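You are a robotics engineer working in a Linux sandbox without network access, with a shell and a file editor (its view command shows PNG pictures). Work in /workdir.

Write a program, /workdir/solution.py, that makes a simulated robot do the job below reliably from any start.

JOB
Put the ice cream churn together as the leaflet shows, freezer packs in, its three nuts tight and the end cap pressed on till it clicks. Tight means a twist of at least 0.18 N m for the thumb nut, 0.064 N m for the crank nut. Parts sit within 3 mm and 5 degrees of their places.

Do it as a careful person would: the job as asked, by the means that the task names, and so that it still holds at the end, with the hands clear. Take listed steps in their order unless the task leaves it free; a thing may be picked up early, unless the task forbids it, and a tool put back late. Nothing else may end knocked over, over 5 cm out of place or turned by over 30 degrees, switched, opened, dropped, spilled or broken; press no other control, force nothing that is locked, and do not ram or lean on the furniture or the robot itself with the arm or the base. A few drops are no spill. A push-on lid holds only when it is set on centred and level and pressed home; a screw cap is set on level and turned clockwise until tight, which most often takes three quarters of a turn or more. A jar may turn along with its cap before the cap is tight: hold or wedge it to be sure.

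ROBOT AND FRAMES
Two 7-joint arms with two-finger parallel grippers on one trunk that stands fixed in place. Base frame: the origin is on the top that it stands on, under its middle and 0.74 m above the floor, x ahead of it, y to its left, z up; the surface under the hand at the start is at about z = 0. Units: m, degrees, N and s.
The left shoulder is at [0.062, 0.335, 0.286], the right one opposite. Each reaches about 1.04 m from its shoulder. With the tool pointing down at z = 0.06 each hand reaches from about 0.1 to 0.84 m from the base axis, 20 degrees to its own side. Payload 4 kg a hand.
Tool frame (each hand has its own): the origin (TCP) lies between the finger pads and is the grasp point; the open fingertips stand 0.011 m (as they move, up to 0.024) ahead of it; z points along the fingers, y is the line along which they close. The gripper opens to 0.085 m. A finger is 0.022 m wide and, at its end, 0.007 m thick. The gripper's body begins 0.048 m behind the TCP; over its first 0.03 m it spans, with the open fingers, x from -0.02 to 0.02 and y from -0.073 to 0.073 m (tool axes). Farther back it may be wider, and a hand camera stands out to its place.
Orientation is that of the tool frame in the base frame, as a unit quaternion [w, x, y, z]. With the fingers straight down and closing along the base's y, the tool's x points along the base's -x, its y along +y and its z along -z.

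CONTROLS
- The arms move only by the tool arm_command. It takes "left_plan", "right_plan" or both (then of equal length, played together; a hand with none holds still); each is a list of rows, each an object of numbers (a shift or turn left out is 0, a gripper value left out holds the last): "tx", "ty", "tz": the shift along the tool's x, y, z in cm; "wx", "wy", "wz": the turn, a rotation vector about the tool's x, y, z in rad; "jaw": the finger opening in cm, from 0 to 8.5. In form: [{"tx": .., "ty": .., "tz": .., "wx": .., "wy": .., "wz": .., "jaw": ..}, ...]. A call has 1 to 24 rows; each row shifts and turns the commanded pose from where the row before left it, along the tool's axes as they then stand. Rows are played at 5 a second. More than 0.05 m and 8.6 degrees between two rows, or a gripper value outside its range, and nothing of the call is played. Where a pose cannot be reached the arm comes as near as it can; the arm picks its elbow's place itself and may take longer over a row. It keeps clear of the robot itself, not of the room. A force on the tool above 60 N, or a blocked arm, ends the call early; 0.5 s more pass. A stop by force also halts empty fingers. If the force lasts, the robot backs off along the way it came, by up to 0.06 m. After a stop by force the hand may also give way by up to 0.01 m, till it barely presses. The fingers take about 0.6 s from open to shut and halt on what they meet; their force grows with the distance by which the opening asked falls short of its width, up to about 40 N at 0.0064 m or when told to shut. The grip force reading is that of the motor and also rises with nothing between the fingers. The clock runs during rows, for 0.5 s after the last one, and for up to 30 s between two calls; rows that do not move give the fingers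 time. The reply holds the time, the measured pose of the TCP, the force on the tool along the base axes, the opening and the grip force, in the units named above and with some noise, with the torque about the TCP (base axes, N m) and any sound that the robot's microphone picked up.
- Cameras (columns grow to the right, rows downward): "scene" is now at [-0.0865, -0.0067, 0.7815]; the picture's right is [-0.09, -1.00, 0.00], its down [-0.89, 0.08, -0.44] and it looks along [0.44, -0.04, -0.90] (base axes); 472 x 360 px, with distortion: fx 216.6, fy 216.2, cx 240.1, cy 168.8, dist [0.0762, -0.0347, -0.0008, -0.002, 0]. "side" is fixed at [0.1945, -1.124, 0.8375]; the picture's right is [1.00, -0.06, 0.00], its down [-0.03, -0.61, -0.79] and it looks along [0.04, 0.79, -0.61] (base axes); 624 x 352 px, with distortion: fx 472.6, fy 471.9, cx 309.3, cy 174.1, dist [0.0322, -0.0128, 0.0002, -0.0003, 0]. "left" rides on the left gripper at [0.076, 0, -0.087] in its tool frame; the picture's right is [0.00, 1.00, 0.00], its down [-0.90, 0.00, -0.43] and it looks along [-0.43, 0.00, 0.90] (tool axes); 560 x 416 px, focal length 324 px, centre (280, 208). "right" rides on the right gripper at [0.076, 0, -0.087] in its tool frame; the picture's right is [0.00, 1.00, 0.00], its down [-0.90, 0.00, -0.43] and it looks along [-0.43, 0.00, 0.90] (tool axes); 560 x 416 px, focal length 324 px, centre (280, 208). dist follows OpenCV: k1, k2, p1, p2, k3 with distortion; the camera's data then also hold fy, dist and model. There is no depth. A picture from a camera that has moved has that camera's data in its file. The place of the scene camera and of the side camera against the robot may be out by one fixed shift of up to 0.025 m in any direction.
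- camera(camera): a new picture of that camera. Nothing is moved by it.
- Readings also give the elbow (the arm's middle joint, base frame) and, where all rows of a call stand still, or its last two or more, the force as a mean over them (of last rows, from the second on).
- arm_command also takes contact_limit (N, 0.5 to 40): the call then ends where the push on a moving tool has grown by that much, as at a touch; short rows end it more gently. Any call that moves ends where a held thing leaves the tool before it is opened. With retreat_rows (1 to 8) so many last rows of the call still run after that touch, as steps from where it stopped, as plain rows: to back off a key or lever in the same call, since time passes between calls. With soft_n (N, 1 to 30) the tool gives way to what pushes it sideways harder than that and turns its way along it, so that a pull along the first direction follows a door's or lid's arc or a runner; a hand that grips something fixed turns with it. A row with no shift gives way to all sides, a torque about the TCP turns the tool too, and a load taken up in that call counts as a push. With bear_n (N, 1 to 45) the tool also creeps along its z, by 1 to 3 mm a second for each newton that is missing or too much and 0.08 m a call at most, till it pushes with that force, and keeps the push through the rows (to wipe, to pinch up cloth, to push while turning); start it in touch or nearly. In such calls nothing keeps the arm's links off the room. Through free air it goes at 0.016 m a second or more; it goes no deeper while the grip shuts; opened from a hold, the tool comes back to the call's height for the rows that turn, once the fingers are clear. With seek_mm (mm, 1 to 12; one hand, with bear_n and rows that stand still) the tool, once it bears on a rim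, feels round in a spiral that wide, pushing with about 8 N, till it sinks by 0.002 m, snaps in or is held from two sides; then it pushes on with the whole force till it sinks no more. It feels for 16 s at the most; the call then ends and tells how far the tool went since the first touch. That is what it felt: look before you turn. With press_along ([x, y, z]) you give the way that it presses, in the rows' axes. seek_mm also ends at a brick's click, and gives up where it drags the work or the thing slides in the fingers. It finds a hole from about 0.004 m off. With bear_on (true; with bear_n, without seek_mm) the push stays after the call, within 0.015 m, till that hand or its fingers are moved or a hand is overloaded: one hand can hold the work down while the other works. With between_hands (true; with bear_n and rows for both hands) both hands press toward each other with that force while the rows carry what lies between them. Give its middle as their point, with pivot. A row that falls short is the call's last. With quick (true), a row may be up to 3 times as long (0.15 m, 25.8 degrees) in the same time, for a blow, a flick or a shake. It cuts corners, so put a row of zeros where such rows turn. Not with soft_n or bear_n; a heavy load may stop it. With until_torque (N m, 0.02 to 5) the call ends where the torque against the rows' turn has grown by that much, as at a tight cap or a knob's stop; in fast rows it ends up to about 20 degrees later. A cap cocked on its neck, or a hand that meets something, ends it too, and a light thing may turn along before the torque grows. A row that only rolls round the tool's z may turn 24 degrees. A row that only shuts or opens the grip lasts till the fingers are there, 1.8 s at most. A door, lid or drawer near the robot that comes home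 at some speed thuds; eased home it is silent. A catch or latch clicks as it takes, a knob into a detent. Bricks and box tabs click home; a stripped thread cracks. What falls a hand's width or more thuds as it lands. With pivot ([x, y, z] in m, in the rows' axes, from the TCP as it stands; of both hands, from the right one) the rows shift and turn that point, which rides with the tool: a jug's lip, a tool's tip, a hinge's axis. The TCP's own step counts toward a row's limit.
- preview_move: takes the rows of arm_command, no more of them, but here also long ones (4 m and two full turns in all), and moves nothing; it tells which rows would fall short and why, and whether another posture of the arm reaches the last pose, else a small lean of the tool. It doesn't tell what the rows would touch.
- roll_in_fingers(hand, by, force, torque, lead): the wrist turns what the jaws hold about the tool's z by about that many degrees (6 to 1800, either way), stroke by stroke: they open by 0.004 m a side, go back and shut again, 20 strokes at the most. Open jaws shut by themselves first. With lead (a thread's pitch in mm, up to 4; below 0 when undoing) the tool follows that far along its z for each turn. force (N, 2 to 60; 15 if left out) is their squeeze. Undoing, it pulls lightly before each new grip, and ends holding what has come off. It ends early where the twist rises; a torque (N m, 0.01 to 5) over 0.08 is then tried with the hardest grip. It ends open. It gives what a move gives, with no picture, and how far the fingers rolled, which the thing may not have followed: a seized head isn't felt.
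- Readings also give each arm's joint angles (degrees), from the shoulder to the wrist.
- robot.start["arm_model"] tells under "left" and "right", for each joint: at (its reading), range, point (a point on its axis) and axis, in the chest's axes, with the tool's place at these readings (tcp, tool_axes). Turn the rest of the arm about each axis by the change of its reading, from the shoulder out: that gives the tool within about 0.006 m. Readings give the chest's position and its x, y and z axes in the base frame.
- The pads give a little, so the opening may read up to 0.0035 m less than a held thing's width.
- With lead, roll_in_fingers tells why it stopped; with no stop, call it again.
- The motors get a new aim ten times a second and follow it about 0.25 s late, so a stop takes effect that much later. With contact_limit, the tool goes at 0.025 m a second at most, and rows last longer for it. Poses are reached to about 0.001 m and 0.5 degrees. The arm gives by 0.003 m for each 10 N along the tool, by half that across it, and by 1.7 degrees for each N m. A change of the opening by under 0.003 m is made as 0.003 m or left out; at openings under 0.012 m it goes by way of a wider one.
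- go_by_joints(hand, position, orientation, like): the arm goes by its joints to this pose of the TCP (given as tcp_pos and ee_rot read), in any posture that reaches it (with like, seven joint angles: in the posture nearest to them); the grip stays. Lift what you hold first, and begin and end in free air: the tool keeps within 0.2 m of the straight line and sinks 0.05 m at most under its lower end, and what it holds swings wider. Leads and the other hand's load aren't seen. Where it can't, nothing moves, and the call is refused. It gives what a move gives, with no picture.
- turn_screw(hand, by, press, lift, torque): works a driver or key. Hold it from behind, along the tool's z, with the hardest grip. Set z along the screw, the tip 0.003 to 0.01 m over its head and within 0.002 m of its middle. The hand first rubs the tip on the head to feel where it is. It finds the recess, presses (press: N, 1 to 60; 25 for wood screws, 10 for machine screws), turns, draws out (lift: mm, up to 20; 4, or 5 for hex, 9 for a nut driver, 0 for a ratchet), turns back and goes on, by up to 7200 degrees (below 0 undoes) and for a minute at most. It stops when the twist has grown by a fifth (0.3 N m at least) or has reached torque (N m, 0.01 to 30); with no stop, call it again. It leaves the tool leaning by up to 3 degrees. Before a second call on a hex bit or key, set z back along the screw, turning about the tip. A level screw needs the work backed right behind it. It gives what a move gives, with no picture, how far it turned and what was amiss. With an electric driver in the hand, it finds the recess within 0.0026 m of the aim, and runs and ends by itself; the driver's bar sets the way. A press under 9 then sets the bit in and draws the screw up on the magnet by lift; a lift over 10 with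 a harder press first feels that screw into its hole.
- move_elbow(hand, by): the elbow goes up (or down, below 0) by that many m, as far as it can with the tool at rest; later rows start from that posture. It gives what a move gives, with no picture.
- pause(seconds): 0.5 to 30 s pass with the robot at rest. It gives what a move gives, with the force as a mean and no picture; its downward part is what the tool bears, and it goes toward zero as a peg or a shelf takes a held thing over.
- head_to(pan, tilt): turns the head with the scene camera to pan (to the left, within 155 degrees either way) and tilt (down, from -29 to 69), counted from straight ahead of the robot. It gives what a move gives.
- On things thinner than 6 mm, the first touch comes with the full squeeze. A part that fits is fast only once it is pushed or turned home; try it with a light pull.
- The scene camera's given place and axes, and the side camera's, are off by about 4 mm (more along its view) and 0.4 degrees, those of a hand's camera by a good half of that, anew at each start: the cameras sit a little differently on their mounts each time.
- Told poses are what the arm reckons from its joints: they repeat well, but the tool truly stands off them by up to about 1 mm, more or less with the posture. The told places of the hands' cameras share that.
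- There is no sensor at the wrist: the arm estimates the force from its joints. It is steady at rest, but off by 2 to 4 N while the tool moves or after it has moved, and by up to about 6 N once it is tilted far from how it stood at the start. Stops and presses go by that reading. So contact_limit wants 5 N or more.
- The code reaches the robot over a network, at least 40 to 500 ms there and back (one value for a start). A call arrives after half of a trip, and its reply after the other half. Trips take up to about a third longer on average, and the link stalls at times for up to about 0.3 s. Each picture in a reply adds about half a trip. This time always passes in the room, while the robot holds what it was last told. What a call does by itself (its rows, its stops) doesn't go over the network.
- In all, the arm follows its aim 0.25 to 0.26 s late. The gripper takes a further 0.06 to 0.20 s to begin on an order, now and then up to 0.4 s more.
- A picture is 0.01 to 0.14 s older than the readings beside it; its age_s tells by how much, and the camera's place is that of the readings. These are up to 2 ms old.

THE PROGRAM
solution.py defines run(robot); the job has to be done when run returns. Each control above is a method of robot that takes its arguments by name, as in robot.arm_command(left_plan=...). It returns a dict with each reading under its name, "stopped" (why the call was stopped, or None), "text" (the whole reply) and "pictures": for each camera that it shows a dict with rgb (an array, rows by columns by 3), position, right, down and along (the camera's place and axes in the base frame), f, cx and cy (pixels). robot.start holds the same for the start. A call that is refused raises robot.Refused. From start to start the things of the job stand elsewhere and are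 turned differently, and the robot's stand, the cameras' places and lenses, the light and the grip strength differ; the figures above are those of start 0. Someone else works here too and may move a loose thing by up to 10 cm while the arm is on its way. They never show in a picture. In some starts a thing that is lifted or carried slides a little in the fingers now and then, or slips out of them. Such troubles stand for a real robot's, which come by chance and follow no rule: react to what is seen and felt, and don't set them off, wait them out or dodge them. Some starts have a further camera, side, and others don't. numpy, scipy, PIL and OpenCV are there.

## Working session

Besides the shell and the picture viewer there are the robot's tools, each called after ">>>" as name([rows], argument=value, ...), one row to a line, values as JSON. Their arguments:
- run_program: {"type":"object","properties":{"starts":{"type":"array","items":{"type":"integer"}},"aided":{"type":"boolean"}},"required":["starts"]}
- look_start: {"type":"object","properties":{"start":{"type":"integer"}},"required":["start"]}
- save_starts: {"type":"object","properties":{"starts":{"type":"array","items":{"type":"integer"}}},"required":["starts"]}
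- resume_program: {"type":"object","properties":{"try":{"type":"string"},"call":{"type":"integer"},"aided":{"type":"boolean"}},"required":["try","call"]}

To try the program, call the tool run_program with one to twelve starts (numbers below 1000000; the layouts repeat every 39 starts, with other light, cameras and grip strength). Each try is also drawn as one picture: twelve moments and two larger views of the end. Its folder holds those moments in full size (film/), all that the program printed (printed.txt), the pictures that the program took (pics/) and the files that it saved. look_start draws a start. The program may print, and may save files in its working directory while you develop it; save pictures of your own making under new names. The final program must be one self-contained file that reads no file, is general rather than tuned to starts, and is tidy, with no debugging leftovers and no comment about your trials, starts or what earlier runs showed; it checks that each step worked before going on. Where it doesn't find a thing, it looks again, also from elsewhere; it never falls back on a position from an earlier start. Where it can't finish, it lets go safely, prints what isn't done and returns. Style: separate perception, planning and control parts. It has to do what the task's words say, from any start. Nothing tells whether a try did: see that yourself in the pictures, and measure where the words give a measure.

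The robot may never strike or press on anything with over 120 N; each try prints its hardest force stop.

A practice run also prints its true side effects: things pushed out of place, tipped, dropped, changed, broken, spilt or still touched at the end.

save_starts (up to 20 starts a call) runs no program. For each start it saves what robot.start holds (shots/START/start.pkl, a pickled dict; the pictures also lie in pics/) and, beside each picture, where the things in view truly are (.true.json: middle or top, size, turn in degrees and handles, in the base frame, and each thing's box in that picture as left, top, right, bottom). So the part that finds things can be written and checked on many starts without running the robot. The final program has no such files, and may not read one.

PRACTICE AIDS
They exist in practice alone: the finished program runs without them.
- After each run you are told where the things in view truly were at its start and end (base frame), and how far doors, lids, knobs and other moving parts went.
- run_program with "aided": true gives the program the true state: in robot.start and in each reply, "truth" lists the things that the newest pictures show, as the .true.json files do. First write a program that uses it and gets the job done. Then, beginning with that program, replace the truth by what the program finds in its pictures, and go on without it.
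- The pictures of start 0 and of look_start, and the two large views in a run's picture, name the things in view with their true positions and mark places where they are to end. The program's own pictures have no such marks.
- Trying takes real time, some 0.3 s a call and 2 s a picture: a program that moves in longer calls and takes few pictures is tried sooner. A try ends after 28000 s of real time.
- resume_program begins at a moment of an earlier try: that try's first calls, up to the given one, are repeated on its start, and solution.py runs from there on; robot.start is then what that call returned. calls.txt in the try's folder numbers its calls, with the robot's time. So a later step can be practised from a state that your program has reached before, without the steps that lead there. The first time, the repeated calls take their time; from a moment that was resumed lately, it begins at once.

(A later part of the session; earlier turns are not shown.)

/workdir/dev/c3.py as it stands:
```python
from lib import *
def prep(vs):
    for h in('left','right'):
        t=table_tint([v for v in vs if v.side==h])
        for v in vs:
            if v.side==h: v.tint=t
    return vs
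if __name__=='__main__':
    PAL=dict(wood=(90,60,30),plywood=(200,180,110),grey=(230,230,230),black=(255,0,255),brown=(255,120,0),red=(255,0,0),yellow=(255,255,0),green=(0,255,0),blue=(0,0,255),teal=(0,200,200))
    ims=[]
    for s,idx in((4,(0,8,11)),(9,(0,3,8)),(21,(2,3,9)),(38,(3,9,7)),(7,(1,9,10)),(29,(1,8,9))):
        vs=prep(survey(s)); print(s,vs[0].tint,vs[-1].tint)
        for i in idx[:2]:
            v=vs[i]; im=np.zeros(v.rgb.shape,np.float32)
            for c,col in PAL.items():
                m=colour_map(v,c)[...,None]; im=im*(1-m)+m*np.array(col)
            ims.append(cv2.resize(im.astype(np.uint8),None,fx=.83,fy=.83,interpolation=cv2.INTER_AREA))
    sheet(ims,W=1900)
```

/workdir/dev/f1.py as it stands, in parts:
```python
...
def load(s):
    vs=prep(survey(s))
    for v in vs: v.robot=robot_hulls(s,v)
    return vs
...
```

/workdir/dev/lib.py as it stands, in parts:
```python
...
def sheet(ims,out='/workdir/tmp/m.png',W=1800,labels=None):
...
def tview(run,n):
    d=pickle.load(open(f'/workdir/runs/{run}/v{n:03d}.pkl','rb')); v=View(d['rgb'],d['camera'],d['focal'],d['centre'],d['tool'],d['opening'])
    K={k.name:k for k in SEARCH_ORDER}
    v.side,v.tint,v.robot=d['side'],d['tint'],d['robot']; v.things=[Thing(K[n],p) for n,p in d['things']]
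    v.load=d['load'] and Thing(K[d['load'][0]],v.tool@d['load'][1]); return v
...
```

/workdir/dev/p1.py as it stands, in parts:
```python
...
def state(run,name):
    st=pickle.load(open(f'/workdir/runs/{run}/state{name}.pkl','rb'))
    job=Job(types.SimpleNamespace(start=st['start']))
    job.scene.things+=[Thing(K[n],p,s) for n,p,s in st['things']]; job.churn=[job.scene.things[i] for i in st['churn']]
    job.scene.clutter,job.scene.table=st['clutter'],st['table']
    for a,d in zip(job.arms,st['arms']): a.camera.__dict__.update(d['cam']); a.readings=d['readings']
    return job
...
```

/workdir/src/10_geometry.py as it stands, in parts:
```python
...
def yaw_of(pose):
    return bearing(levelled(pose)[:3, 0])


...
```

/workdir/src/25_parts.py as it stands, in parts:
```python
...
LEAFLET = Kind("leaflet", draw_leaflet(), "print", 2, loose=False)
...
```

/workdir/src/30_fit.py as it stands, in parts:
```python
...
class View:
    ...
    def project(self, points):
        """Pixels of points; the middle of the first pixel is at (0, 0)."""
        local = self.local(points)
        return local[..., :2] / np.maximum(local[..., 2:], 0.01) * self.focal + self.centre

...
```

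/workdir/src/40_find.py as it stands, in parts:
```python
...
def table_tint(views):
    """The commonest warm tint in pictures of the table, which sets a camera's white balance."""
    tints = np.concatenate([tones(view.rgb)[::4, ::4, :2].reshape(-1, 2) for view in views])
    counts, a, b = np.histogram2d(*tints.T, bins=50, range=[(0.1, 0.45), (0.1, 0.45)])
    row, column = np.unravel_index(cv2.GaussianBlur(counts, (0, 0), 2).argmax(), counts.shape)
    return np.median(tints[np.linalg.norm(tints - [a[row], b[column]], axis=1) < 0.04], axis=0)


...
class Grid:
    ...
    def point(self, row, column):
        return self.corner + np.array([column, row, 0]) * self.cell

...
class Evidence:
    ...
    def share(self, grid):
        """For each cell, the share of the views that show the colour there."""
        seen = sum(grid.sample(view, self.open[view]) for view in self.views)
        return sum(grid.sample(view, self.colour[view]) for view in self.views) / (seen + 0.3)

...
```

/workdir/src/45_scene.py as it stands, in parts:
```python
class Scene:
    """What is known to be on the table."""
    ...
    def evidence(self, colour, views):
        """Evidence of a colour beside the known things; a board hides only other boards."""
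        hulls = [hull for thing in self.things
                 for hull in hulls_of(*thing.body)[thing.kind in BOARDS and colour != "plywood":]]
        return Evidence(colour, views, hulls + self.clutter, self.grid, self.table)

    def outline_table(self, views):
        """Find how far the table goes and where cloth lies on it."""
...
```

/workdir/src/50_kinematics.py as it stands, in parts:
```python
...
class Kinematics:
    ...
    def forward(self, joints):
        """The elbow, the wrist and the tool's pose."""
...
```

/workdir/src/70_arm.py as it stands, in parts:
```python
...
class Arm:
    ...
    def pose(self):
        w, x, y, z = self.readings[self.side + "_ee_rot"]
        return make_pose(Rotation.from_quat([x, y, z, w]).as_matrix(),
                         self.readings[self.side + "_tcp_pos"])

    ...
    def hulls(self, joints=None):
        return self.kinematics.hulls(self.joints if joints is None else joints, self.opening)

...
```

View /workdir/tmp/m.png

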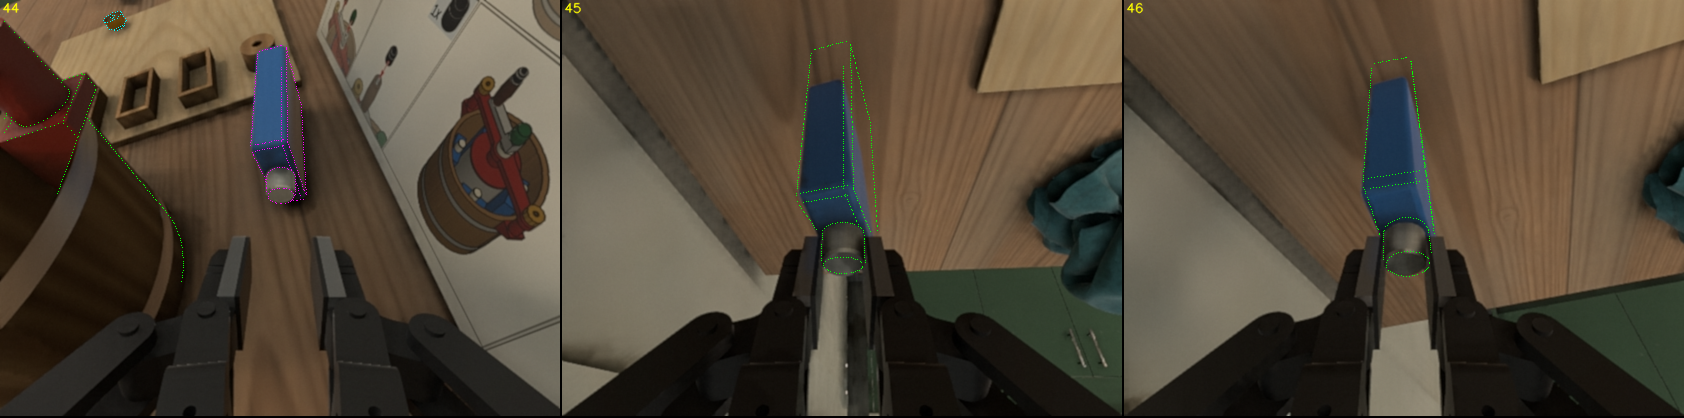

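View /workdir/runs/014_start15/film.png

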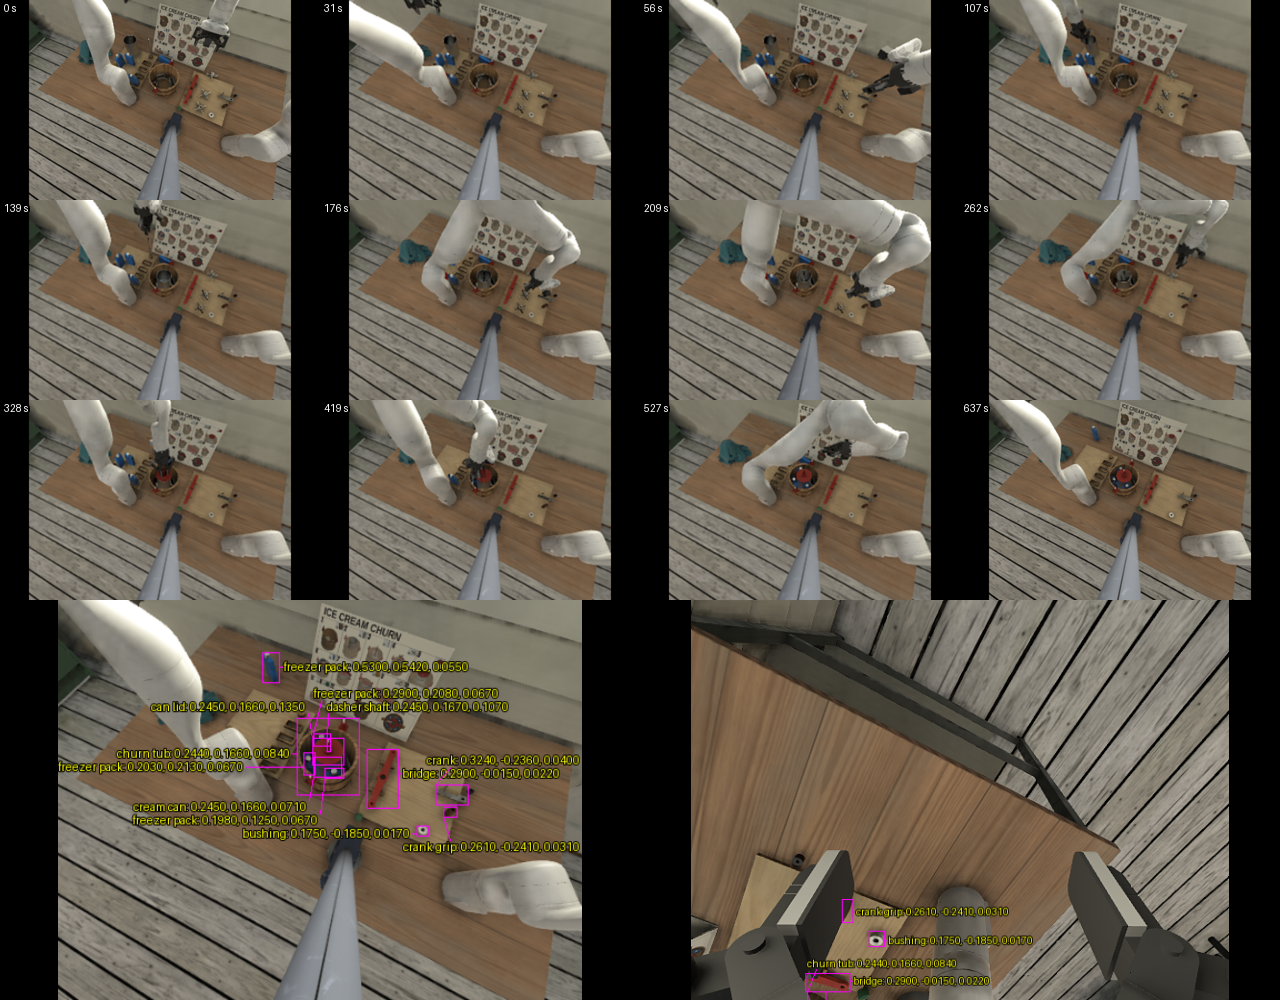

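```bash
cd /workdir/dev; export OMP_NUM_THREADS=1 OPENBLAS_NUM_THREADS=1; cat ../src/50_kinematics.py; cat ../src/45_scene.py; sed -n 1,200p p1.py
```

```text
# ======================================================================================
# Planning: postures of the arms
# ======================================================================================

def pointing(heading, pitch=0.0):
    """Tool axes with the camera side toward heading; pitch swings the fingers to that side."""
    return turn("z", heading) @ turn("y", -pitch) @ turn("x", 180)


class Kinematics:
    """An arm whose seven joints turn about z, y, z, y, z, y and z of the link before them."""

    AXES = "zyzyzyz"
    MARGIN = np.array([6, 6, 6, 4, 6, 4, 10])

    def __init__(self, model, chest):
        points = np.r_[np.array(model["point"])[1::2], [model["tcp"]]] + chest
        self.shoulder = points[0]
        self.lengths = np.linalg.norm(np.diff(points, axis=0), axis=1)
        self.low, self.high = np.array(model["range"]).T + [self.MARGIN, -self.MARGIN]
        frame, self.signs = np.eye(4), []
        for name, axis, angle in zip(self.AXES, model["axis"], model["at"]):
            self.signs.append(np.sign(frame[:3, "xyz".index(name)] @ axis))
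            frame = frame @ turn(name, self.signs[-1] * angle)
        self.flange = inverse(frame) @ make_pose(np.array(model["tool_axes"]).T, 0)

    def forward(self, joints):
        """The elbow, the wrist and the tool's pose."""
        frame, points = shift(*self.shoulder), []
        for index, (name, angle) in enumerate(zip(self.AXES, joints * np.array(self.signs))):
            frame = frame @ turn(name, angle)
            if name == "y":
                frame = frame @ shift(z=self.lengths[index // 2])
                points.append(frame[:3, 3])
        return points[0], points[1], frame @ self.flange

    def solve(self, tool):
        """Joint angles for a pose of the tool with the elbow up, or None if it is out of reach."""
        upper, fore, hand = self.lengths
        reach = tool[:3, 3] - hand * tool[:3, 2] - self.shoulder
        distance = np.linalg.norm(reach)
        if not 0.25 < distance < upper + fore - 0.02 or np.hypot(*reach[:2]) < 0.07:
            return None
        bend = np.arccos((distance ** 2 - upper ** 2 - fore ** 2) / (2 * upper * fore))
        lean = np.arccos(reach[2] / distance) - np.arctan2(fore * np.sin(bend),
                                                           upper + fore * np.cos(bend))
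        swivel, lean, bend = bearing(reach), np.degrees(lean), np.degrees(bend)
        wrist = inverse(turn("z", swivel) @ turn("y", lean + bend)) @ tool @ self.flange.T
        twist = wrap(bearing(wrist[:2, 2]), 180)
        wrist = turn("z", -twist) @ wrist
        nod = bearing(wrist[[2, 0], 2])
        roll = bearing((turn("y", -nod) @ wrist)[:2, 0])
        joints = np.array([swivel, lean, 0, bend, twist, nod, roll]) * self.signs
        fits = (joints > self.low).all() and (joints < self.high).all()
        return joints if fits and abs(swivel) < 130 else None

    def strain(self, joints):
        """A cost that grows near the limits of the joints."""
        margin = np.minimum(joints - self.low, self.high - joints)
        return (np.maximum(1 - margin / [20, 20, 20, 12, 20, 20, 50], 0) ** 2).sum()

    def hulls(self, joints, opening):
        """Convex pieces of the whole arm: base, upper arm, forearm and those of the hand."""
        elbow, wrist, tool = self.forward(joints)
        chain = [self.shoulder * [1, 1, 0], self.shoulder, elbow, wrist]
        links = [rod(a, b + 0.04 * unit(b - a), LINK_RADIUS, 22) for a, b in zip(chain, chain[1:])]
        return links + [apply(tool, hull) for hull in hand_hulls(opening)]


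class Scene:
    """What is known to be on the table."""

    MIDDLE, HALF = np.array([0.29, 0.0, 0.0]), np.array([0.39, 0.9])
    SURE, LIKELY = 0.5, 0.42

    def __init__(self):
        self.things, self.clutter, self.ghosts = [], [], []
        self.grid = Grid(self.MIDDLE, self.HALF, 3 * MM)
        self.table = np.ones(self.grid.size, np.uint8)

    def all_of(self, *kinds):
        return [thing for thing in self.things if thing.kind in kinds]

    def floor(self, points):
        """Height of the table or of a board under points."""
        heights = np.zeros(points.shape[:-1])
        for board in self.all_of(*BOARDS):
            local = apply(inverse(board.pose), points)[..., :2]
            heights[(abs(local) < board.kind.shape.high[:2]).all(-1)] = BOARD * MM
        return heights

    def is_level(self, point, radius):
        """Whether no edge of a board runs within radius of a point."""
        ring = np.array([heading_vector(angle) for angle in range(0, 360, 30)])
        return np.ptp(self.floor(point + radius * ring)) == 0

    def on_table(self, point, radius):
        """Whether the table goes on for radius all round a point."""
        ring = point + radius * np.array([heading_vector(angle) for angle in range(0, 360, 45)])
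        cells = ((ring - self.grid.corner)[:, 1::-1] / self.grid.cell).astype(int)
        inside = (cells >= 0).all() and (cells < self.grid.size).all()
        return inside and self.table[tuple(cells.T)].all()

    def evidence(self, colour, views):
        """Evidence of a colour beside the known things; a board hides only other boards."""
        hulls = [hull for thing in self.things
                 for hull in hulls_of(*thing.body)[thing.kind in BOARDS and colour != "plywood":]]
        return Evidence(colour, views, hulls + self.clutter, self.grid, self.table)

    def outline_table(self, views):
        """Find how far the table goes and where cloth lies on it."""
        wood = (self.evidence("wood", views).share(self.grid) > 0.6).astype(np.uint8)
        wood = cv2.morphologyEx(wood, cv2.MORPH_OPEN, np.ones((9, 9), np.uint8))
        hull = fill_hulls(self.grid.size, [np.argwhere(wood)[:, ::-1]])
        self.table = cv2.erode(hull, np.ones((5, 5), np.uint8))
        cloth = (self.evidence("teal", views).share(self.grid) > 0.45).astype(np.uint8)
        cloth = cv2.dilate(cv2.erode(cloth, np.ones((9, 9), np.uint8)), np.ones((13, 13), np.uint8))
        for outline in cv2.findContours(cloth, cv2.RETR_EXTERNAL, cv2.CHAIN_APPROX_SIMPLE)[0]:
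            foot = np.array([self.grid.point(row, column) for column, row in outline[:, 0]])
            self.clutter.append(np.r_[foot, 0.8 * foot + 0.2 * foot.mean(0) + 0.04 * UP])

    def spots(self, kind, evidence, near, reach):
        """Likely places of a kind: where its colour shows from all sides at its height."""
        patch, cell = kind.patch, self.grid.cell
        size = np.clip(np.sort(np.ptp(patch.hulls[0], axis=0))[1], 0.015, 0.2) / cell
        allowed = self.table
        if near is not None:
            centre = ((near - self.grid.corner)[:2] / cell).astype(int).tolist()
            allowed = allowed & cv2.circle(0 * allowed, centre, int(reach / cell), 1, -1)
        found = []
        for height in {round(apply(set_on(kind.shape, rest, 0.004), patch.middle)[2] / 0.015)
                       for rest in kind.rests}:
            grid = Grid(self.MIDDLE + 0.015 * height * UP, self.HALF, cell)
            share = evidence.share(grid) ** 2
            blobs = cv2.GaussianBlur(share, (0, 0), size / 4)
            blobs = (blobs - 0.7 * kind.loose * cv2.blur(share, (int(3 * size),) * 2)) * allowed
            for _ in range(5):
                row, column = np.unravel_index(blobs.argmax(), blobs.shape)
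                found.append((blobs[row, column], grid.point(row, column)))
                cv2.circle(blobs, (int(column), int(row)), int(size + patch.radius / cell / 2), 0, -1)
        found.sort(key=lambda spot: -spot[0])
        spots = []
        for value, point in found:
            if value > max(0.2 * found[0][0], 0.02) and all(
                    np.linalg.norm(point - other) > 0.02 for other in spots):
                spots.append(point)
        return spots[:6]

    def settle(self, shape, pose):
        """The pose in which a shape comes to rest if it only tips and sinks."""
        centre = apply(pose, shape.centre)
        points = apply(pose, np.r_[shape.corners, shape.surface]) - centre
        points = points[points[:, 2] < points[:, 2].min() + 0.022]
        points = points[::len(points) // 900 + 1]
        axes = np.array([heading_vector(angle) for angle in range(0, 360, 15)] + [np.zeros(3)])
        tip, step = np.eye(3), np.radians(2)
        for _ in range(40):
            tips = Rotation.from_rotvec(axes * step).as_matrix() @ tip
            moved = points @ tips.transpose(0, 2, 1)
            heights = (self.floor(centre + moved) - moved[..., 2]).max(1)
            if heights.min() < heights[-1] - 1e-6:
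                tip = tips[heights.argmin()]
            elif (step := step / 2) < 0.002:
                break
        pose = make_pose(tip, np.r_[centre[:2], heights.min()]) @ shift(*-centre) @ pose
        return levelled(pose) if tilt_of(pose) < 2 else pose

    def resting(self, kind, pose):
        """Distinct poses near a given one in which a thing can rest."""
        if not kind.loose or kind is TUB:
            return [set_on(kind.shape, levelled(pose), 0)]
        poses = [set_on(kind.shape, levelled(pose), perch * MM) for perch in kind.perches
                 if tilt_of(pose) < 20]
        level = self.is_level(apply(pose, kind.shape.middle), kind.shape.radius + 0.004)
        for x, y in [(0, 0)] + [(3, 3), (-3, 3), (3, -3), (-3, -3)] * (not level):
            rest = self.settle(kind.shape, shift(x * MM, y * MM) @ pose)
            rest = shift(-x * MM, -y * MM) @ rest
            if all(abs(rest - other)[2] @ [10, 10, 0, 400] > 1 for other in poses):
                poses.append(rest)
        return poses

    def judge(self, kind, pose, evidence, views, spread):
        """Fit a thing to the views and give it a score for its colour and its edges."""
        blockers = [thing.body for thing in self.things
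                    if thing.kind.loose and gap(thing.pose, pose) < 0.25]
        fit = fit_shape(kind.shape, pose, views, spread, blockers)
        mirrors = kind is SHAFT and tilt_of(pose) < 20
        match = 0.7 if mirrors else max(evidence.match(kind.patch, fit.pose, views), 0)
        return Thing(kind, fit.pose, np.sqrt(match * fit.support) - 0.02 * tilt_of(fit.pose) / 90)

    def refine(self, kind, pose, evidence, views):
        """The thing that fits the views best near a pose; resting poses are preferred."""
        slack = np.clip(kind.shape.radius / 15, 3 * MM, 8 * MM)
        lean = np.clip(0.3 / kind.shape.radius, 2, 10)
        spin = min(lean, 8) if kind.turns or tilt_of(pose) > 10 else 0.01
        free = self.judge(kind, pose, evidence, views, freedom(slack, slack, lean, spin))
        options = [free] * (kind.loose and kind is not TUB and len(views) > 1)
        starts = [free.pose, pose] if tilt_of(pose) < 1 and tilt_of(free.pose) > 5 else [free.pose]
        for rest in [rest for start in starts for rest in self.resting(kind, start)]:
            loose = 0.01 if tilt_of(rest) < 1 else 1
            spread = freedom(slack, loose * 0.7 * MM, loose * 2, spin)
            options.append(self.judge(kind, rest, evidence, views, spread))
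            options[-1].score += 0.03
        return max(options, key=lambda option: option.score)

    def guesses(self, kind, evidence, near, reach):
        """Rough poses for a kind, each with the views that show it best."""
        guesses, spots = [], self.spots(kind, evidence, near, reach)
        if kind is TUB:
            poses = [shift(*(a + b)[:2] / 2) @ turn("z", bearing(a - b))
                     for a, b in itertools.combinations(spots, 2)
                     if abs(np.linalg.norm(a - b) - gap(*STUDS) * MM) < 0.03]
            return [(pose, evidence.best_views(apply(pose, kind.shape.coarse), 3)) for pose in poses]
        for spot in spots:
            level = self.floor(spot) * kind.loose
            poses = guess_poses(kind, evidence, spot, level)
            if poses and not kind.loose:
                poses = guess_poses(kind, evidence, apply(poses[0], kind.patch.middle), level)
            kept = []
            for pose in poses:
                alike = sum(np.allclose(pose[2, :3], other[2, :3]) for other in kept)
                if alike < 2 and not (kind is SHAFT and tilt_of(pose) < 20):
                    kept.append(pose)
            for pose in kept[:7]:
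                if views := evidence.best_views(apply(pose, kind.patch.surface[::20]), 3):
                    match = evidence.match(kind.patch, pose, views) - 0.04 * tilt_of(pose) / 90
                    guesses.append((match, pose, views))
        guesses.sort(key=lambda guess: -guess[0])
        return [guess[1:] for guess in guesses[:6] if guess[0] > max(0.6 * guesses[0][0], 0.15)]

    def find(self, kind, views, near=None, reach=0.13):
        """The best sighting of a thing of a kind that is not among the known ones, or None."""
        evidence = self.evidence(kind.colour, views)
        guesses = self.guesses(kind, evidence, near, reach)
        for board in self.all_of(PACK_BOARD) * (kind is SHAFT):
            pose = raised(board.pose @ metres(STAND), kind.perches[0] * MM)
            guesses.append((pose, evidence.best_views(apply(pose, kind.shape.surface[::20]), 3)))
        sightings = [self.refine(kind, pose, evidence, seen) for pose, seen in guesses if seen]
        for thing, ghost in itertools.product(sightings, self.ghosts):
            thing.score -= 0.1 * (ghost.kind is kind and gap(ghost.pose, thing.pose) < 0.015)
        return max(sightings, key=lambda thing: thing.score, default=None)

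    def stock(self, views):
        """Add all that the views show and that is not known yet; doubtful things go last."""
        for least in (0.55, self.LIKELY):
            for kind in SEARCH_ORDER:
                for _ in range(kind.count - len(self.all_of(kind))):
                    thing = self.find(kind, views)
                    small = kind.shape.radius < 0.05
                    if not thing or thing.score < (least if small else self.LIKELY):
                        break
                    self.things.append(thing)
        for board, bridge in itertools.product(self.all_of(BRIDGE_BOARD), self.all_of(BRIDGE)):
            if apply(inverse(board.pose), bridge.middle)[1] < 0:
                board.pose = board.pose @ turn("z", 180)

    def update(self, thing, views, reach=0.13):
        """Look for a known thing at its pose, then round it; returns whether it was seen."""
        self.things.remove(thing)
        evidence = self.evidence(thing.kind.colour, views)
        seen = self.refine(thing.kind, thing.pose, evidence, views)
        if seen.score < 0.62 or gap(seen.pose, thing.pose) > 4 * MM:
            other = self.find(thing.kind, views, thing.middle, reach)
            seen = other if other and other.score > seen.score else seen
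        self.things.append(thing)
        expected = np.linalg.norm(seen.middle - thing.middle) < 4 * MM
        if seen.score < (self.LIKELY if expected else self.SURE):
            return False
        thing.pose, thing.score = seen.pose, seen.score
        return True


def fit_in_hand(kind, hold, pose, view, blockers):
    """Fit a gripped part, which can have slid and swung between the pads."""
    axes = view.tool[:3, :3]
    lever = apply(pose, kind.shape.middle) - apply(pose, np.array(hold.point) * MM)
    free_spin = kind.turns and (len(hold.azimuths) > 4 or kind is BRIDGE)
    spins = np.c_[axes[:, :2], pose[:3, 2]] * np.radians([0.5, 3, 2 if free_spin else 0.2])
    spread = np.block([[axes * [2 * MM, 0.3 * MM, 2 * MM], np.cross(spins.T, lever).T],
                       [np.zeros((3, 3)), spins]])
    near, far = (fit_shape(kind.shape, pose, [view], wider * spread, blockers) for wider in (1, 3))
    return far if far.support > near.support + 0.06 else near
# offline planning check on surveyed starts
from f1 import *
import types
def note(*a): pass
K={k.name:k for k in SEARCH_ORDER}
def mk(s):
    d=pickle.load(open(f'/workdir/shots/{s}/start.pkl','rb'))
    job=Job(types.SimpleNamespace(start=d)); vs=load(s); job.scene.outline_table(vs)
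    job.scene.things+=[Thing(K[n],p) for n,p in pickle.load(open(f'/workdir/tmp/found{s}.pkl','rb'))]
    job.churn=job.scene.all_of(TUB); return job
def teleport(arm,tool,w=None):
    q=arm.kinematics.solve(tool); r=dict(arm.readings); x,y,z,ww=Rotation.from_matrix(tool[:3,:3]).as_quat()
    r[arm.side+'_ee_rot']=[ww,x,y,z]; r[arm.side+'_tcp_pos']=tool[:3,3]; r[arm.side+'_joint angles']=q
    if w is not None: r[arm.side+'_width']=w
    arm.readings=r
def simulate(job,s,verbose,only=None):
    for a in job.arms: teleport(a,a.parking)
    for seat in SEATS:
        if not job.loose(seat.kind): print(s,'missing',seat.kind.name); return
        t0=time.time()
        try: seat=job.prepared(seat)
        except Trouble as e: print(s,e); seat=replace(seat,parent=job.built(seat.carrier),arms=tuple(job.arms))
        things=job.loose(seat.kind); thing=things[0]; tp=time.time()-t0
        if seat.kind in(CRANK,CRANK_NUT) and verbose: print(s,seat.kind.name,seat.yaws[:4],[a.side for a in seat.arms],f'{tp:.1f}s')
        for k in range(4):
            t0=time.time(); tr=job.planner.transfer(things,seat); t1=time.time()
            if tr is None: print(s,seat.kind.name,'NO PLAN',thing.middle.round(3),round(tilt_of(thing.pose)),f'{t1-t0:.1f}s'); break
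            thing=tr.thing; things=[thing]; final=tr.goals.final
            p=tr.pick; arm=p.arm; teleport(job.other(arm),job.other(arm).parking); teleport(arm,arm.pose,max(p.opening,0.05))
            r1=job.planner.route(arm,p.standoff); teleport(arm,p.tool,p.hold.width*MM); arm.load=Load(thing,p.hold,p.in_hand); job.scene.things.remove(thing)
            tool=tr.goal@inverse(p.in_hand); r2=job.planner.route(arm,raised(tool,seat.goals.rise if final else 0.04))
            if verbose or not final or tr.cost>9 or not r1 or not r2 or len(r1[1])+len(r2[1])>3 or t1-t0>8:
                print(s,seat.kind.name,thing.middle.round(2),f'tilt {tilt_of(thing.pose):.0f}',arm.side,'pitch',p.pitch,f'slope {180-tilt_of(p.tool):.0f} open {p.opening/MM-p.hold.width:.0f} cost {p.cost:.1f} {tr.cost:.1f}','final' if final else tr.goal[:3,3].round(2),[r and f'{r[0][2,3]:.2f}/{len(r[1])}' for r in(r1,r2)],f'{t1-t0:.1f}s {time.time()-t1:.1f}s')
            if final and seat.kind is CRANK_NUT:
                teleport(arm,tool); h=job.planner.steadying(arm,seat.parent.pose)
                r=h and job.planner.route(h.arm,h.standoff)
                print(s,'holder',h and (h.arm.side,h.pitch,round(h.cost,1)),r and f'{r[0][2,3]:.2f}/{len(r[1])}')
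            arm.load=None; job.scene.things.append(thing); thing.pose=tr.goal; teleport(arm,raised(tool,0.05))
            if final: break
        thing.pose=raised(seat.nearest(thing.pose),-seat.drop*MM); job.churn.append(thing)
def state(run,name):
    st=pickle.load(open(f'/workdir/runs/{run}/state{name}.pkl','rb'))
    job=Job(types.SimpleNamespace(start=st['start']))
    job.scene.things+=[Thing(K[n],p,s) for n,p,s in st['things']]; job.churn=[job.scene.things[i] for i in st['churn']]
    job.scene.clutter,job.scene.table=st['clutter'],st['table']
    for a,d in zip(job.arms,st['arms']): a.camera.__dict__.update(d['cam']); a.readings=d['readings']
    return job
if __name__=='__main__':
    for s in [int(a) for a in sys.argv[1:] if a!='-v']:
        t0=time.time(); simulate(mk(s),s,'-v' in sys.argv); print(s,f'{time.time()-t0:.0f}s')
```

```bash
cd /workdir/dev; export OMP_NUM_THREADS=1 OPENBLAS_NUM_THREADS=1; cat > tmp1.py <<'E'
from p1 import *
job=state('014_start15','10'); a=job.arms[0]
for q in ([-9.2,41.8,-1.2,55.8,20.7,103.6,43.5],[-8.6,44.7,0.0,51.3,21.1,105.5,45.6],[-10.2,45.9,-1.0,59.1,21.1,96.6,42.7],[-10.4,50.2,0.0,63.0,21.0,88.8,41.1]):
    e,w,t=a.kinematics.forward(np.array(q)); print(e,w,t[:3,3],t[:3,2], max(h[:,0].max() for h in a.hulls(np.array(q))))
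print([ (t.kind.name,t.pose[:3,3],yaw_of(t.pose)) for t in job.scene.things if t.kind is LEAFLET])
print(type(ALLT[15]), ALLT[15][0] if isinstance(ALLT[15],list) else '')
for s in range(39):
    l=[t for t in ALLT[s] if 'leaflet' in t['name']]
    print(s,[ (t.get('middle_m') or t.get('centre') or {k:v for k,v in t.items() if k not in('name','box')}) for t in l]) if s<3 else None
E
python3 tmp1.py
```

```text
[0.3369 0.3802 0.5995] [0.6454 0.4247 0.558 ] [0.5224 0.5104 0.2872] [-0.3973  0.2768 -0.8749] 0.7126899766126882
[0.3527 0.3797 0.5849] [0.6619 0.4264 0.5521] [0.5357 0.5159 0.284 ] [-0.4075  0.2892 -0.8662] 0.7293151806418141
[0.3574 0.3889 0.5787] [0.6572 0.4381 0.4973] [0.5323 0.526  0.2281] [-0.4032  0.284  -0.8699] 0.7245298767057553
[0.378  0.3938 0.5552] [0.6623 0.4459 0.4313] [0.5362 0.5355 0.1632] [-0.4073  0.2895 -0.8662] 0.729690030284192
[('leaflet', array([ 0.7549,  0.1574, -0.    ]), np.float64(179.8041416698057))]
<class 'list'> {'name': 'churn tub', 'centre': [0.244, 0.166, 0.084], 'size': [0.232, 0.183, 0.168], 'yaw': 177.0, 'tilt': 0, 'foot_top_z': [0.0, 0.168]}
0 []
1 []
2 []
```

```bash
cd /workdir/dev; export OMP_NUM_THREADS=1 OPENBLAS_NUM_THREADS=1; ls ../runs/014_start15/film ../shots/15/pics; cat > tmp1.py <<'E'
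from lib import *
ims=[]
for n in (2,3,5,8):
    v=tview('014_start15',n); im=v.rgb.copy()
    for x,c in ((0.60,(0,255,255)),(0.65,(0,255,0)),(0.70,(255,0,255)),(0.75,(255,255,0))):
        for p in v.project(np.c_[np.full(80,x),np.linspace(-0.8,0.8,80),np.zeros(80)]): cv2.circle(im,tuple(p.astype(int)),1,c,-1)
    ims.append(im)
f=sorted(glob.glob('/workdir/runs/014_start15/film/*'))[-2]
ims.append(np.array(Image.open(f).convert('RGB'))); ims.append(np.array(Image.open('/workdir/runs/014_start15/pics/000_scene.png').convert('RGB')))
sheet(ims,W=1750)
E
python3 tmp1.py
```

```text
../runs/014_start15/film:
00_0s.png
01_31s.png
02_56s.png
03_107s.png
04_139s.png
05_176s.png
06_209s.png
07_262s.png
08_328s.png
09_419s.png
10_527s.png
11_637s.png

../shots/15/pics:
000_left.json
000_left.png
000_left.true.json
000_right.json
000_right.png
000_right.true.json
000_scene.json
000_scene.png
000_scene.true.json
000_side.json
000_side.png
000_side.true.json
```

View /workdir/tmp/m.png

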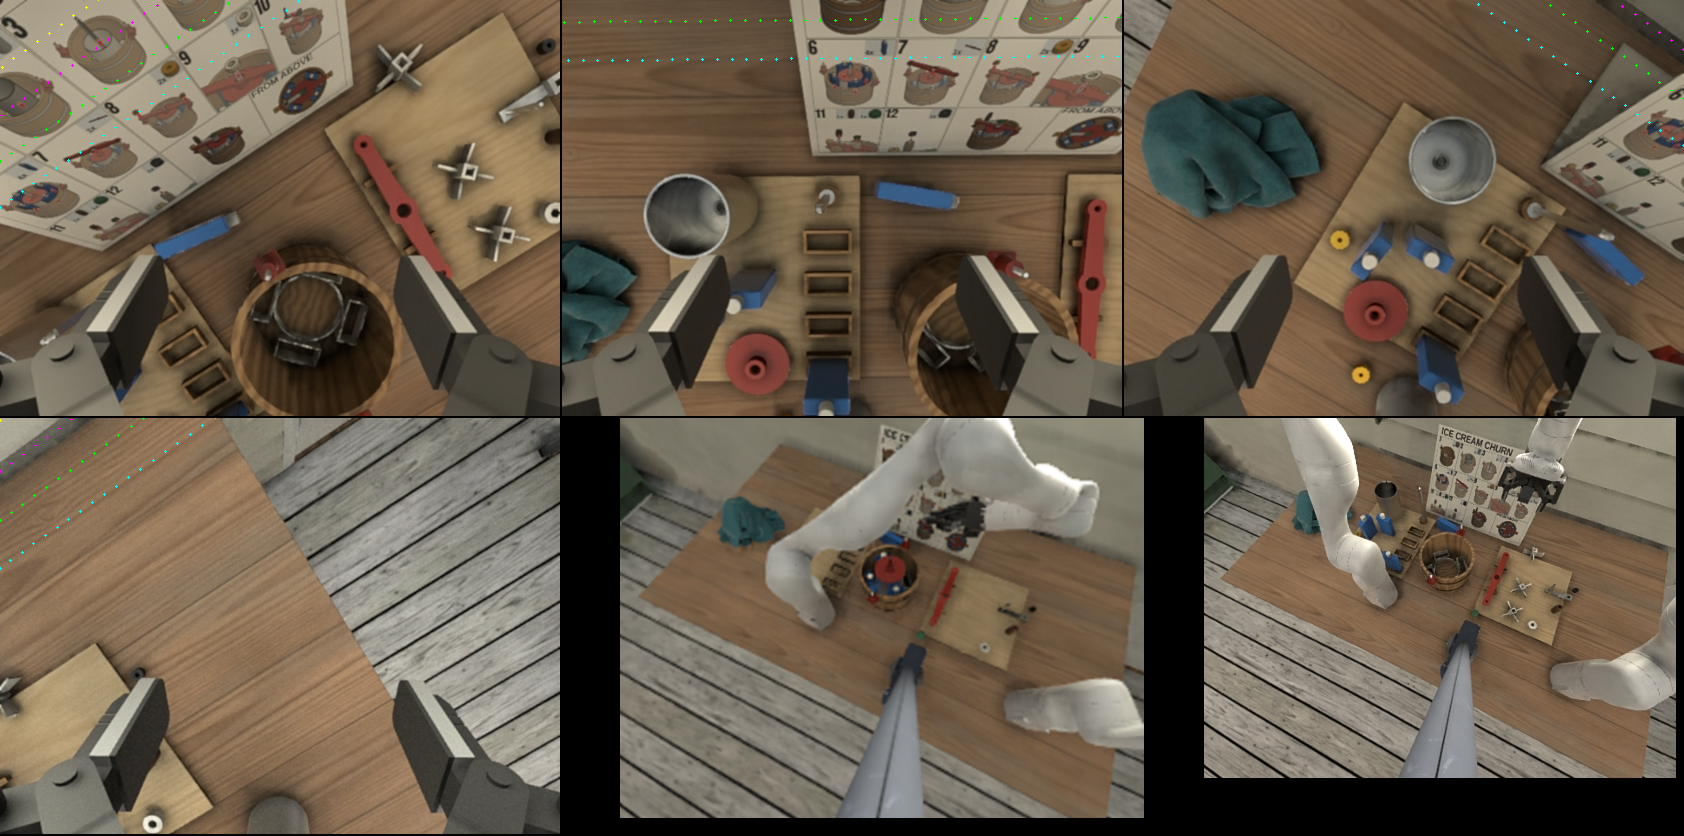

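```bash
cd /workdir/dev; export OMP_NUM_THREADS=1 OPENBLAS_NUM_THREADS=1; cat ../src/40_find.py | sed -n 1,135p; cat f1.py | head -30; cat > tmp1.py <<'E'
from f1 import *
Scene.MIDDLE, Scene.HALF = np.array([0.35, 0.0, 0.0]), np.array([0.47, 0.9])
ims=[];lab=[]
def one(name,vs):
    sc=Scene(); share=sc.evidence('wood',vs).share(sc.grid); sc.outline_table(vs)
    pts=np.array([sc.grid.point(r,c) for r,c in np.argwhere(sc.table)[::7]])
    print(name,[round(pts[abs(pts[:,1]-y)<0.02,0].max(initial=0),3) for y in (-0.6,-0.4,-0.2,0,0.2,0.4,0.6)])
    im=np.dstack([share*255,sc.table*120,share*255]).astype(np.uint8); ims.append(cv2.resize(im,None,fx=.6,fy=.6,interpolation=cv2.INTER_AREA)); lab.append(name)
for s in sorted(SURV): one(s,load(s))
for s in (2,3,6,8,10,11,13,14,15,17,18,20):
    vs=[tview(f'014_start{s}',n) for n in range(1,13)]
    for side in('left','right'):
        t=table_tint([v for v in vs if v.side==side])
        for v in vs:
            if v.side==side: v.tint=t
    one(s,vs)
sheet(ims,W=1850,labels=lab)
E
python3 tmp1.py
```

```text
# ======================================================================================
# Perception: finding things by colour, outline and edges
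# ======================================================================================

def ramp(values, start, end):
    return np.clip((values - start) / (end - start), 0, 1)


def neutral(a, b):
    return ramp(a + b, -0.14, -0.28) * ramp(a + b, -0.8, -0.65)


COLOURS = {
    "wood": lambda a, b, light, dip: ramp(np.hypot(a + 0.03, b), 0.2, 0.13),
    "print": lambda a, b, light, dip: ramp(np.hypot(a + 0.03, b), 0.13, 0.2),
    "plywood": lambda a, b, light, dip: ramp(a - b, -0.035, -0.07) * ramp(np.hypot(a, b), 0.2, 0.14),
    "grey": lambda a, b, light, dip: neutral(a, b),
    "pale": lambda a, b, light, dip: neutral(a, b) * ramp(light, -0.7, -0.3),
    "black": lambda a, b, light, dip: neutral(a - 0.08, b) * ramp(light, -0.2, -0.5)
    * ramp(dip, 0.15, 0.4),
    "brown": lambda a, b, light, dip: ramp(1.5 * a - 0.5 * b, 0.05, 0.11) * ramp(a - b, 0.3, 0.2)
    * ramp(dip, 0.0, 0.15),
    "red": lambda a, b, light, dip: ramp(a - b, 0.2, 0.4),
    "yellow": lambda a, b, light, dip: ramp(b - a, 0.22, 0.42) * ramp(a, -0.3, -0.2),
    "green": lambda a, b, light, dip: ramp(a, -0.25, -0.45) * ramp(b - 0.25 * a, -0.04, 0.06),
    "blue": lambda a, b, light, dip: ramp(a + b, -0.5, -0.75) * ramp(b - 0.25 * a, -0.16, -0.24),
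    "teal": lambda a, b, light, dip: ramp(a, -0.35, -0.5) * ramp(abs(b - 0.25 * a + 0.11), 0.11, 0.07),
}


def tones(rgb):
    """Red against green, green against blue and brightness, all as logarithms."""
    logs = np.log(cv2.GaussianBlur(rgb.astype(np.float32), (0, 0), 0.6) + 4)
    return cv2.transform(logs, np.float32([[1, -1, 0], [0, 1, -1], [1 / 3, 1 / 3, 1 / 3]]))


def table_tint(views):
    """The commonest warm tint in pictures of the table, which sets a camera's white balance."""
    tints = np.concatenate([tones(view.rgb)[::4, ::4, :2].reshape(-1, 2) for view in views])
    counts, a, b = np.histogram2d(*tints.T, bins=50, range=[(0.1, 0.45), (0.1, 0.45)])
    row, column = np.unravel_index(cv2.GaussianBlur(counts, (0, 0), 2).argmax(), counts.shape)
    return np.median(tints[np.linalg.norm(tints - [a[row], b[column]], axis=1) < 0.04], axis=0)


@lru_cache(maxsize=60)
def colour_map(view, colour):
    """How much each pixel of a view has a colour, from 0 to 1, measured against the table."""
    a, b, light = cv2.split(tones(view.rgb) - np.float32([*view.tint, 0]))
    wood = np.hypot(a + 0.04, b) < 0.1
    light -= np.median(light[wood] if wood.mean() > 0.02 else light)
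    width = int(0.035 * view.focal / max(view.eye[2] - 0.02, 0.1)) | 1
    dip = cv2.morphologyEx(light, cv2.MORPH_BLACKHAT, np.ones((width, width), np.uint8))
    return COLOURS[colour](a, b, light, dip).astype(np.float32)


def fill_hulls(size, outlines):
    mask = np.zeros(size, np.uint8)
    for outline in outlines:
        corners = (np.clip(outline, -2000, 2000) * 16).astype(np.int32)
        cv2.fillConvexPoly(mask, cv2.convexHull(corners), 1, shift=4)
    return mask


def silhouette(view, hulls, grow=0):
    """Mask of convex point sets in a view."""
    ahead = [hull for hull in hulls if view.local(hull)[:, 2].max() > 0.02]
    mask = fill_hulls(view.rgb.shape[:2], [view.project(hull) for hull in ahead])
    return cv2.dilate(mask, np.ones((2 * grow + 1, 2 * grow + 1), np.uint8))


def hulls_of(shape, pose):
    return [apply(pose, hull) for hull in shape.hulls]


class Grid:
    """Square cells in a level plane about a middle point; columns run along x and rows along y."""

    def __init__(self, middle, half, cell):
        counts = np.ceil(np.broadcast_to(half, 2) / cell).astype(int)
        self.cell, self.size = cell, tuple(2 * counts[::-1] + 1)
        self.corner = np.array(middle, float) - np.r_[counts * cell, 0]

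    def point(self, row, column):
        return self.corner + np.array([column, row, 0]) * self.cell

    def peak(self, values):
        return self.point(*np.unravel_index(values.argmax(), values.shape))

    def _mapping(self, view):
        rays = view.camera[:3, :3].T @ np.c_[np.eye(3)[:, :2] * self.cell, self.corner - view.eye]
        return np.r_[rays[:2] * view.focal + np.outer(view.centre, rays[2]), rays[2:]]

    def sample(self, view, image):
        """An image of a view, laid onto the plane."""
        return cv2.warpPerspective(image, self._mapping(view), self.size[::-1],
                                   flags=cv2.INTER_LINEAR | cv2.WARP_INVERSE_MAP)

    def show(self, view, values):
        """Values of the cells as they appear in a view."""
        return cv2.warpPerspective(values, self._mapping(view), view.rgb.shape[1::-1])

    def shadow(self, hulls, eye):
        """The cells that convex point sets cover as seen from the eye."""
        rays = [hull - eye for hull in hulls]
        cast = [eye + ray * (self.corner[2] - eye[2]) / np.minimum(ray[:, 2:], -0.02)
                for ray in rays]
        return fill_hulls(self.size, [(hull - self.corner)[:, :2] / self.cell for hull in cast])


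class Evidence:
    """Where a colour shows in some views, within the table and beside known bodies."""

    def __init__(self, colour, views, hulls, grid, table):
        self.views = list(views)
        self.open = {view: (grid.show(view, table) > silhouette(view, hulls + view.robot, 2))
                     .astype(np.float32) for view in views}
        self.colour = {view: colour_map(view, colour) * self.open[view] for view in views}

    def share(self, grid):
        """For each cell, the share of the views that show the colour there."""
        seen = sum(grid.sample(view, self.open[view]) for view in self.views)
        return sum(grid.sample(view, self.colour[view]) for view in self.views) / (seen + 0.3)

    def best_views(self, points, count):
        """The nearest views among those that show most of the points."""
        def merit(view):
            pixels = view.project(points)
            column, row = pixels[view.frames(pixels)].astype(int).T
            distance = np.linalg.norm(points.mean(0) - view.eye)
            return self.open[view][row, column].sum() / len(points) / distance
        merits = {view: merit(view) for view in self.views}
        ranked = sorted(self.views, key=merits.get, reverse=True)
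        return [view for view in ranked[:count] if merits[view] > 0.15 * merits[ranked[0]]]
from c3 import *
KN={'churn tub':TUB,'cream can':CAN,'dasher shaft':SHAFT,'paddle':PADDLE,'can lid':LID,'freezer pack':PACK,'bridge':BRIDGE,'thumb nut':THUMB_NUT,'bushing':BUSHING,'crank':CRANK,'crank grip':GRIP}
def robot_hulls(s,v):
    d=pickle.load(open(f'/workdir/shots/{s}/start.pkl','rb')); H=list(MAST)
    for h in('left','right'):
        K=Kinematics(d['arm_model'][h],d['chest position']); H.append(rod(K.shoulder*[1,1,0],K.shoulder+[0,0,.06],0.056))
    return H+[h for b in gripper_bodies(v) for h in hulls_of(*b)]
def load(s):
    vs=prep(survey(s))
    for v in vs: v.robot=robot_hulls(s,v)
    return vs
def cmp(s,t):
    T=[x for x in ALLT[s] if KN[x['name']] is t.kind]
    if not T: return ''
    x=min(T,key=lambda x:np.linalg.norm(t.middle-x['centre'])); e=(t.middle-x['centre'])*1000
    tl=x['tilt']; ye=wrap(yaw_of(t.pose)-x['yaw'],360/t.kind.turns) if t.kind.turns and tl<20 else 0
    bad=np.linalg.norm(e)>4 or abs(tilt_of(t.pose)-tl)>8 or abs(ye)>5
    if t.kind is THUMB_NUT and np.linalg.norm(e)>30: return ''
    return f"{'BAD' if bad else 'ok'} e{e.round(1)} tilt{tl} ye{ye:.0f}"
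if __name__=='__main__':
    verbose='-v' in sys.argv
    for s in [int(a) for a in sys.argv[1:] if a!='-v'] or sorted(SURV):
        vs=load(s); sc=Scene(); t00=time.time(); sc.outline_table(vs); low=[]
        sc.stock(vs)
        for kind in SEARCH_ORDER:
            if len(sc.all_of(kind))<kind.count: print(s,kind.name,'NONE')
        for t in sc.things:
            c=cmp(s,t); low.append(f'{t.score:.2f}'[1:])
            if verbose or 'BAD' in c or t.score<0.55: print(s,t.kind.name,t.middle.round(3),f'tilt {tilt_of(t.pose):.0f} yaw {yaw_of(t.pose):.0f}',c,round(t.score,2))
        print(s,f'{time.time()-t00:.0f}s',*low)
0 [np.float64(0.692), np.float64(0.734), np.float64(0.767), np.float64(0.752), np.float64(0.743), np.float64(0.722), np.float64(0.692)]
1 [np.float64(0.674), np.float64(0.719), np.float64(0.728), np.float64(0.716), np.float64(0.707), np.float64(0.692), np.float64(0.68)]
4 [np.float64(0.728), np.float64(0.734), np.float64(0.743), np.float64(0.749), np.float64(0.758), np.float64(0.758), np.float64(0.722)]
5 [np.float64(0.0), np.float64(0.716), np.float64(0.728), np.float64(0.719), np.float64(0.707), np.float64(0.692), np.float64(0.671)]
7 [np.float64(0.677), np.float64(0.713), np.float64(0.725), np.float64(0.713), np.float64(0.704), np.float64(0.689), np.float64(0.677)]
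9 [np.float64(0.686), np.float64(0.725), np.float64(0.728), np.float64(0.728), np.float64(0.725), np.float64(0.716), np.float64(0.689)]
12 [np.float64(0.0), np.float64(0.722), np.float64(0.728), np.float64(0.716), np.float64(0.707), np.float64(0.692), np.float64(0.68)]
16 [np.float64(0.0), np.float64(0.713), np.float64(0.728), np.float64(0.716), np.float64(0.704), np.float64(0.692), np.float64(0.665)]
19 [np.float64(0.0), np.float64(0.707), np.float64(0.722), np.float64(0.713), np.float64(0.701), np.float64(0.689), np.float64(0.677)]
21 [np.float64(0.689), np.float64(0.719), np.float64(0.725), np.float64(0.725), np.float64(0.728), np.float64(0.722), np.float64(0.689)]
24 [np.float64(0.0), np.float64(0.707), np.float64(0.725), np.float64(0.698), np.float64(0.704), np.float64(0.692), np.float64(0.68)]
29 [np.float64(0.725), np.float64(0.728), np.float64(0.728), np.float64(0.728), np.float64(0.728), np.float64(0.728), np.float64(0.713)]
30 [np.float64(0.689), np.float64(0.713), np.float64(0.725), np.float64(0.728), np.float64(0.728), np.float64(0.722), np.float64(0.692)]
38 [np.float64(0.683), np.float64(0.725), np.float64(0.728), np.float64(0.728), np.float64(0.725), np.float64(0.719), np.float64(0.686)]
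2 [np.float64(0.695), np.float64(0.734), np.float64(0.764), np.float64(0.752), np.float64(0.725), np.float64(0.719), np.float64(0.689)]
3 [np.float64(0.0), np.float64(0.71), np.float64(0.728), np.float64(0.716), np.float64(0.704), np.float64(0.692), np.float64(0.662)]
6 [np.float64(0.68), np.float64(0.695), np.float64(0.707), np.float64(0.719), np.float64(0.728), np.float64(0.719), np.float64(0.668)]
8 [np.float64(0.677), np.float64(0.689), np.float64(0.704), np.float64(0.713), np.float64(0.728), np.float64(0.719), np.float64(0.689)]
10 [np.float64(0.668), np.float64(0.692), np.float64(0.704), np.float64(0.713), np.float64(0.725), np.float64(0.71), np.float64(0.665)]
11 [np.float64(0.0), np.float64(0.716), np.float64(0.728), np.float64(0.71), np.float64(0.707), np.float64(0.692), np.float64(0.68)]
13 [np.float64(0.686), np.float64(0.722), np.float64(0.725), np.float64(0.725), np.float64(0.728), np.float64(0.722), np.float64(0.692)]
14 [np.float64(0.686), np.float64(0.716), np.float64(0.725), np.float64(0.704), np.float64(0.71), np.float64(0.704), np.float64(0.683)]
15 [np.float64(0.0), np.float64(0.68), np.float64(0.68), np.float64(0.68), np.float64(0.68), np.float64(0.68), np.float64(0.665)]
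17 [np.float64(0.686), np.float64(0.719), np.float64(0.728), np.float64(0.722), np.float64(0.713), np.float64(0.707), np.float64(0.683)]
18 [np.float64(0.659), np.float64(0.689), np.float64(0.704), np.float64(0.716), np.float64(0.725), np.float64(0.716), np.float64(0.662)]
20 [np.float64(0.683), np.float64(0.71), np.float64(0.716), np.float64(0.722), np.float64(0.728), np.float64(0.722), np.float64(0.692)]
```

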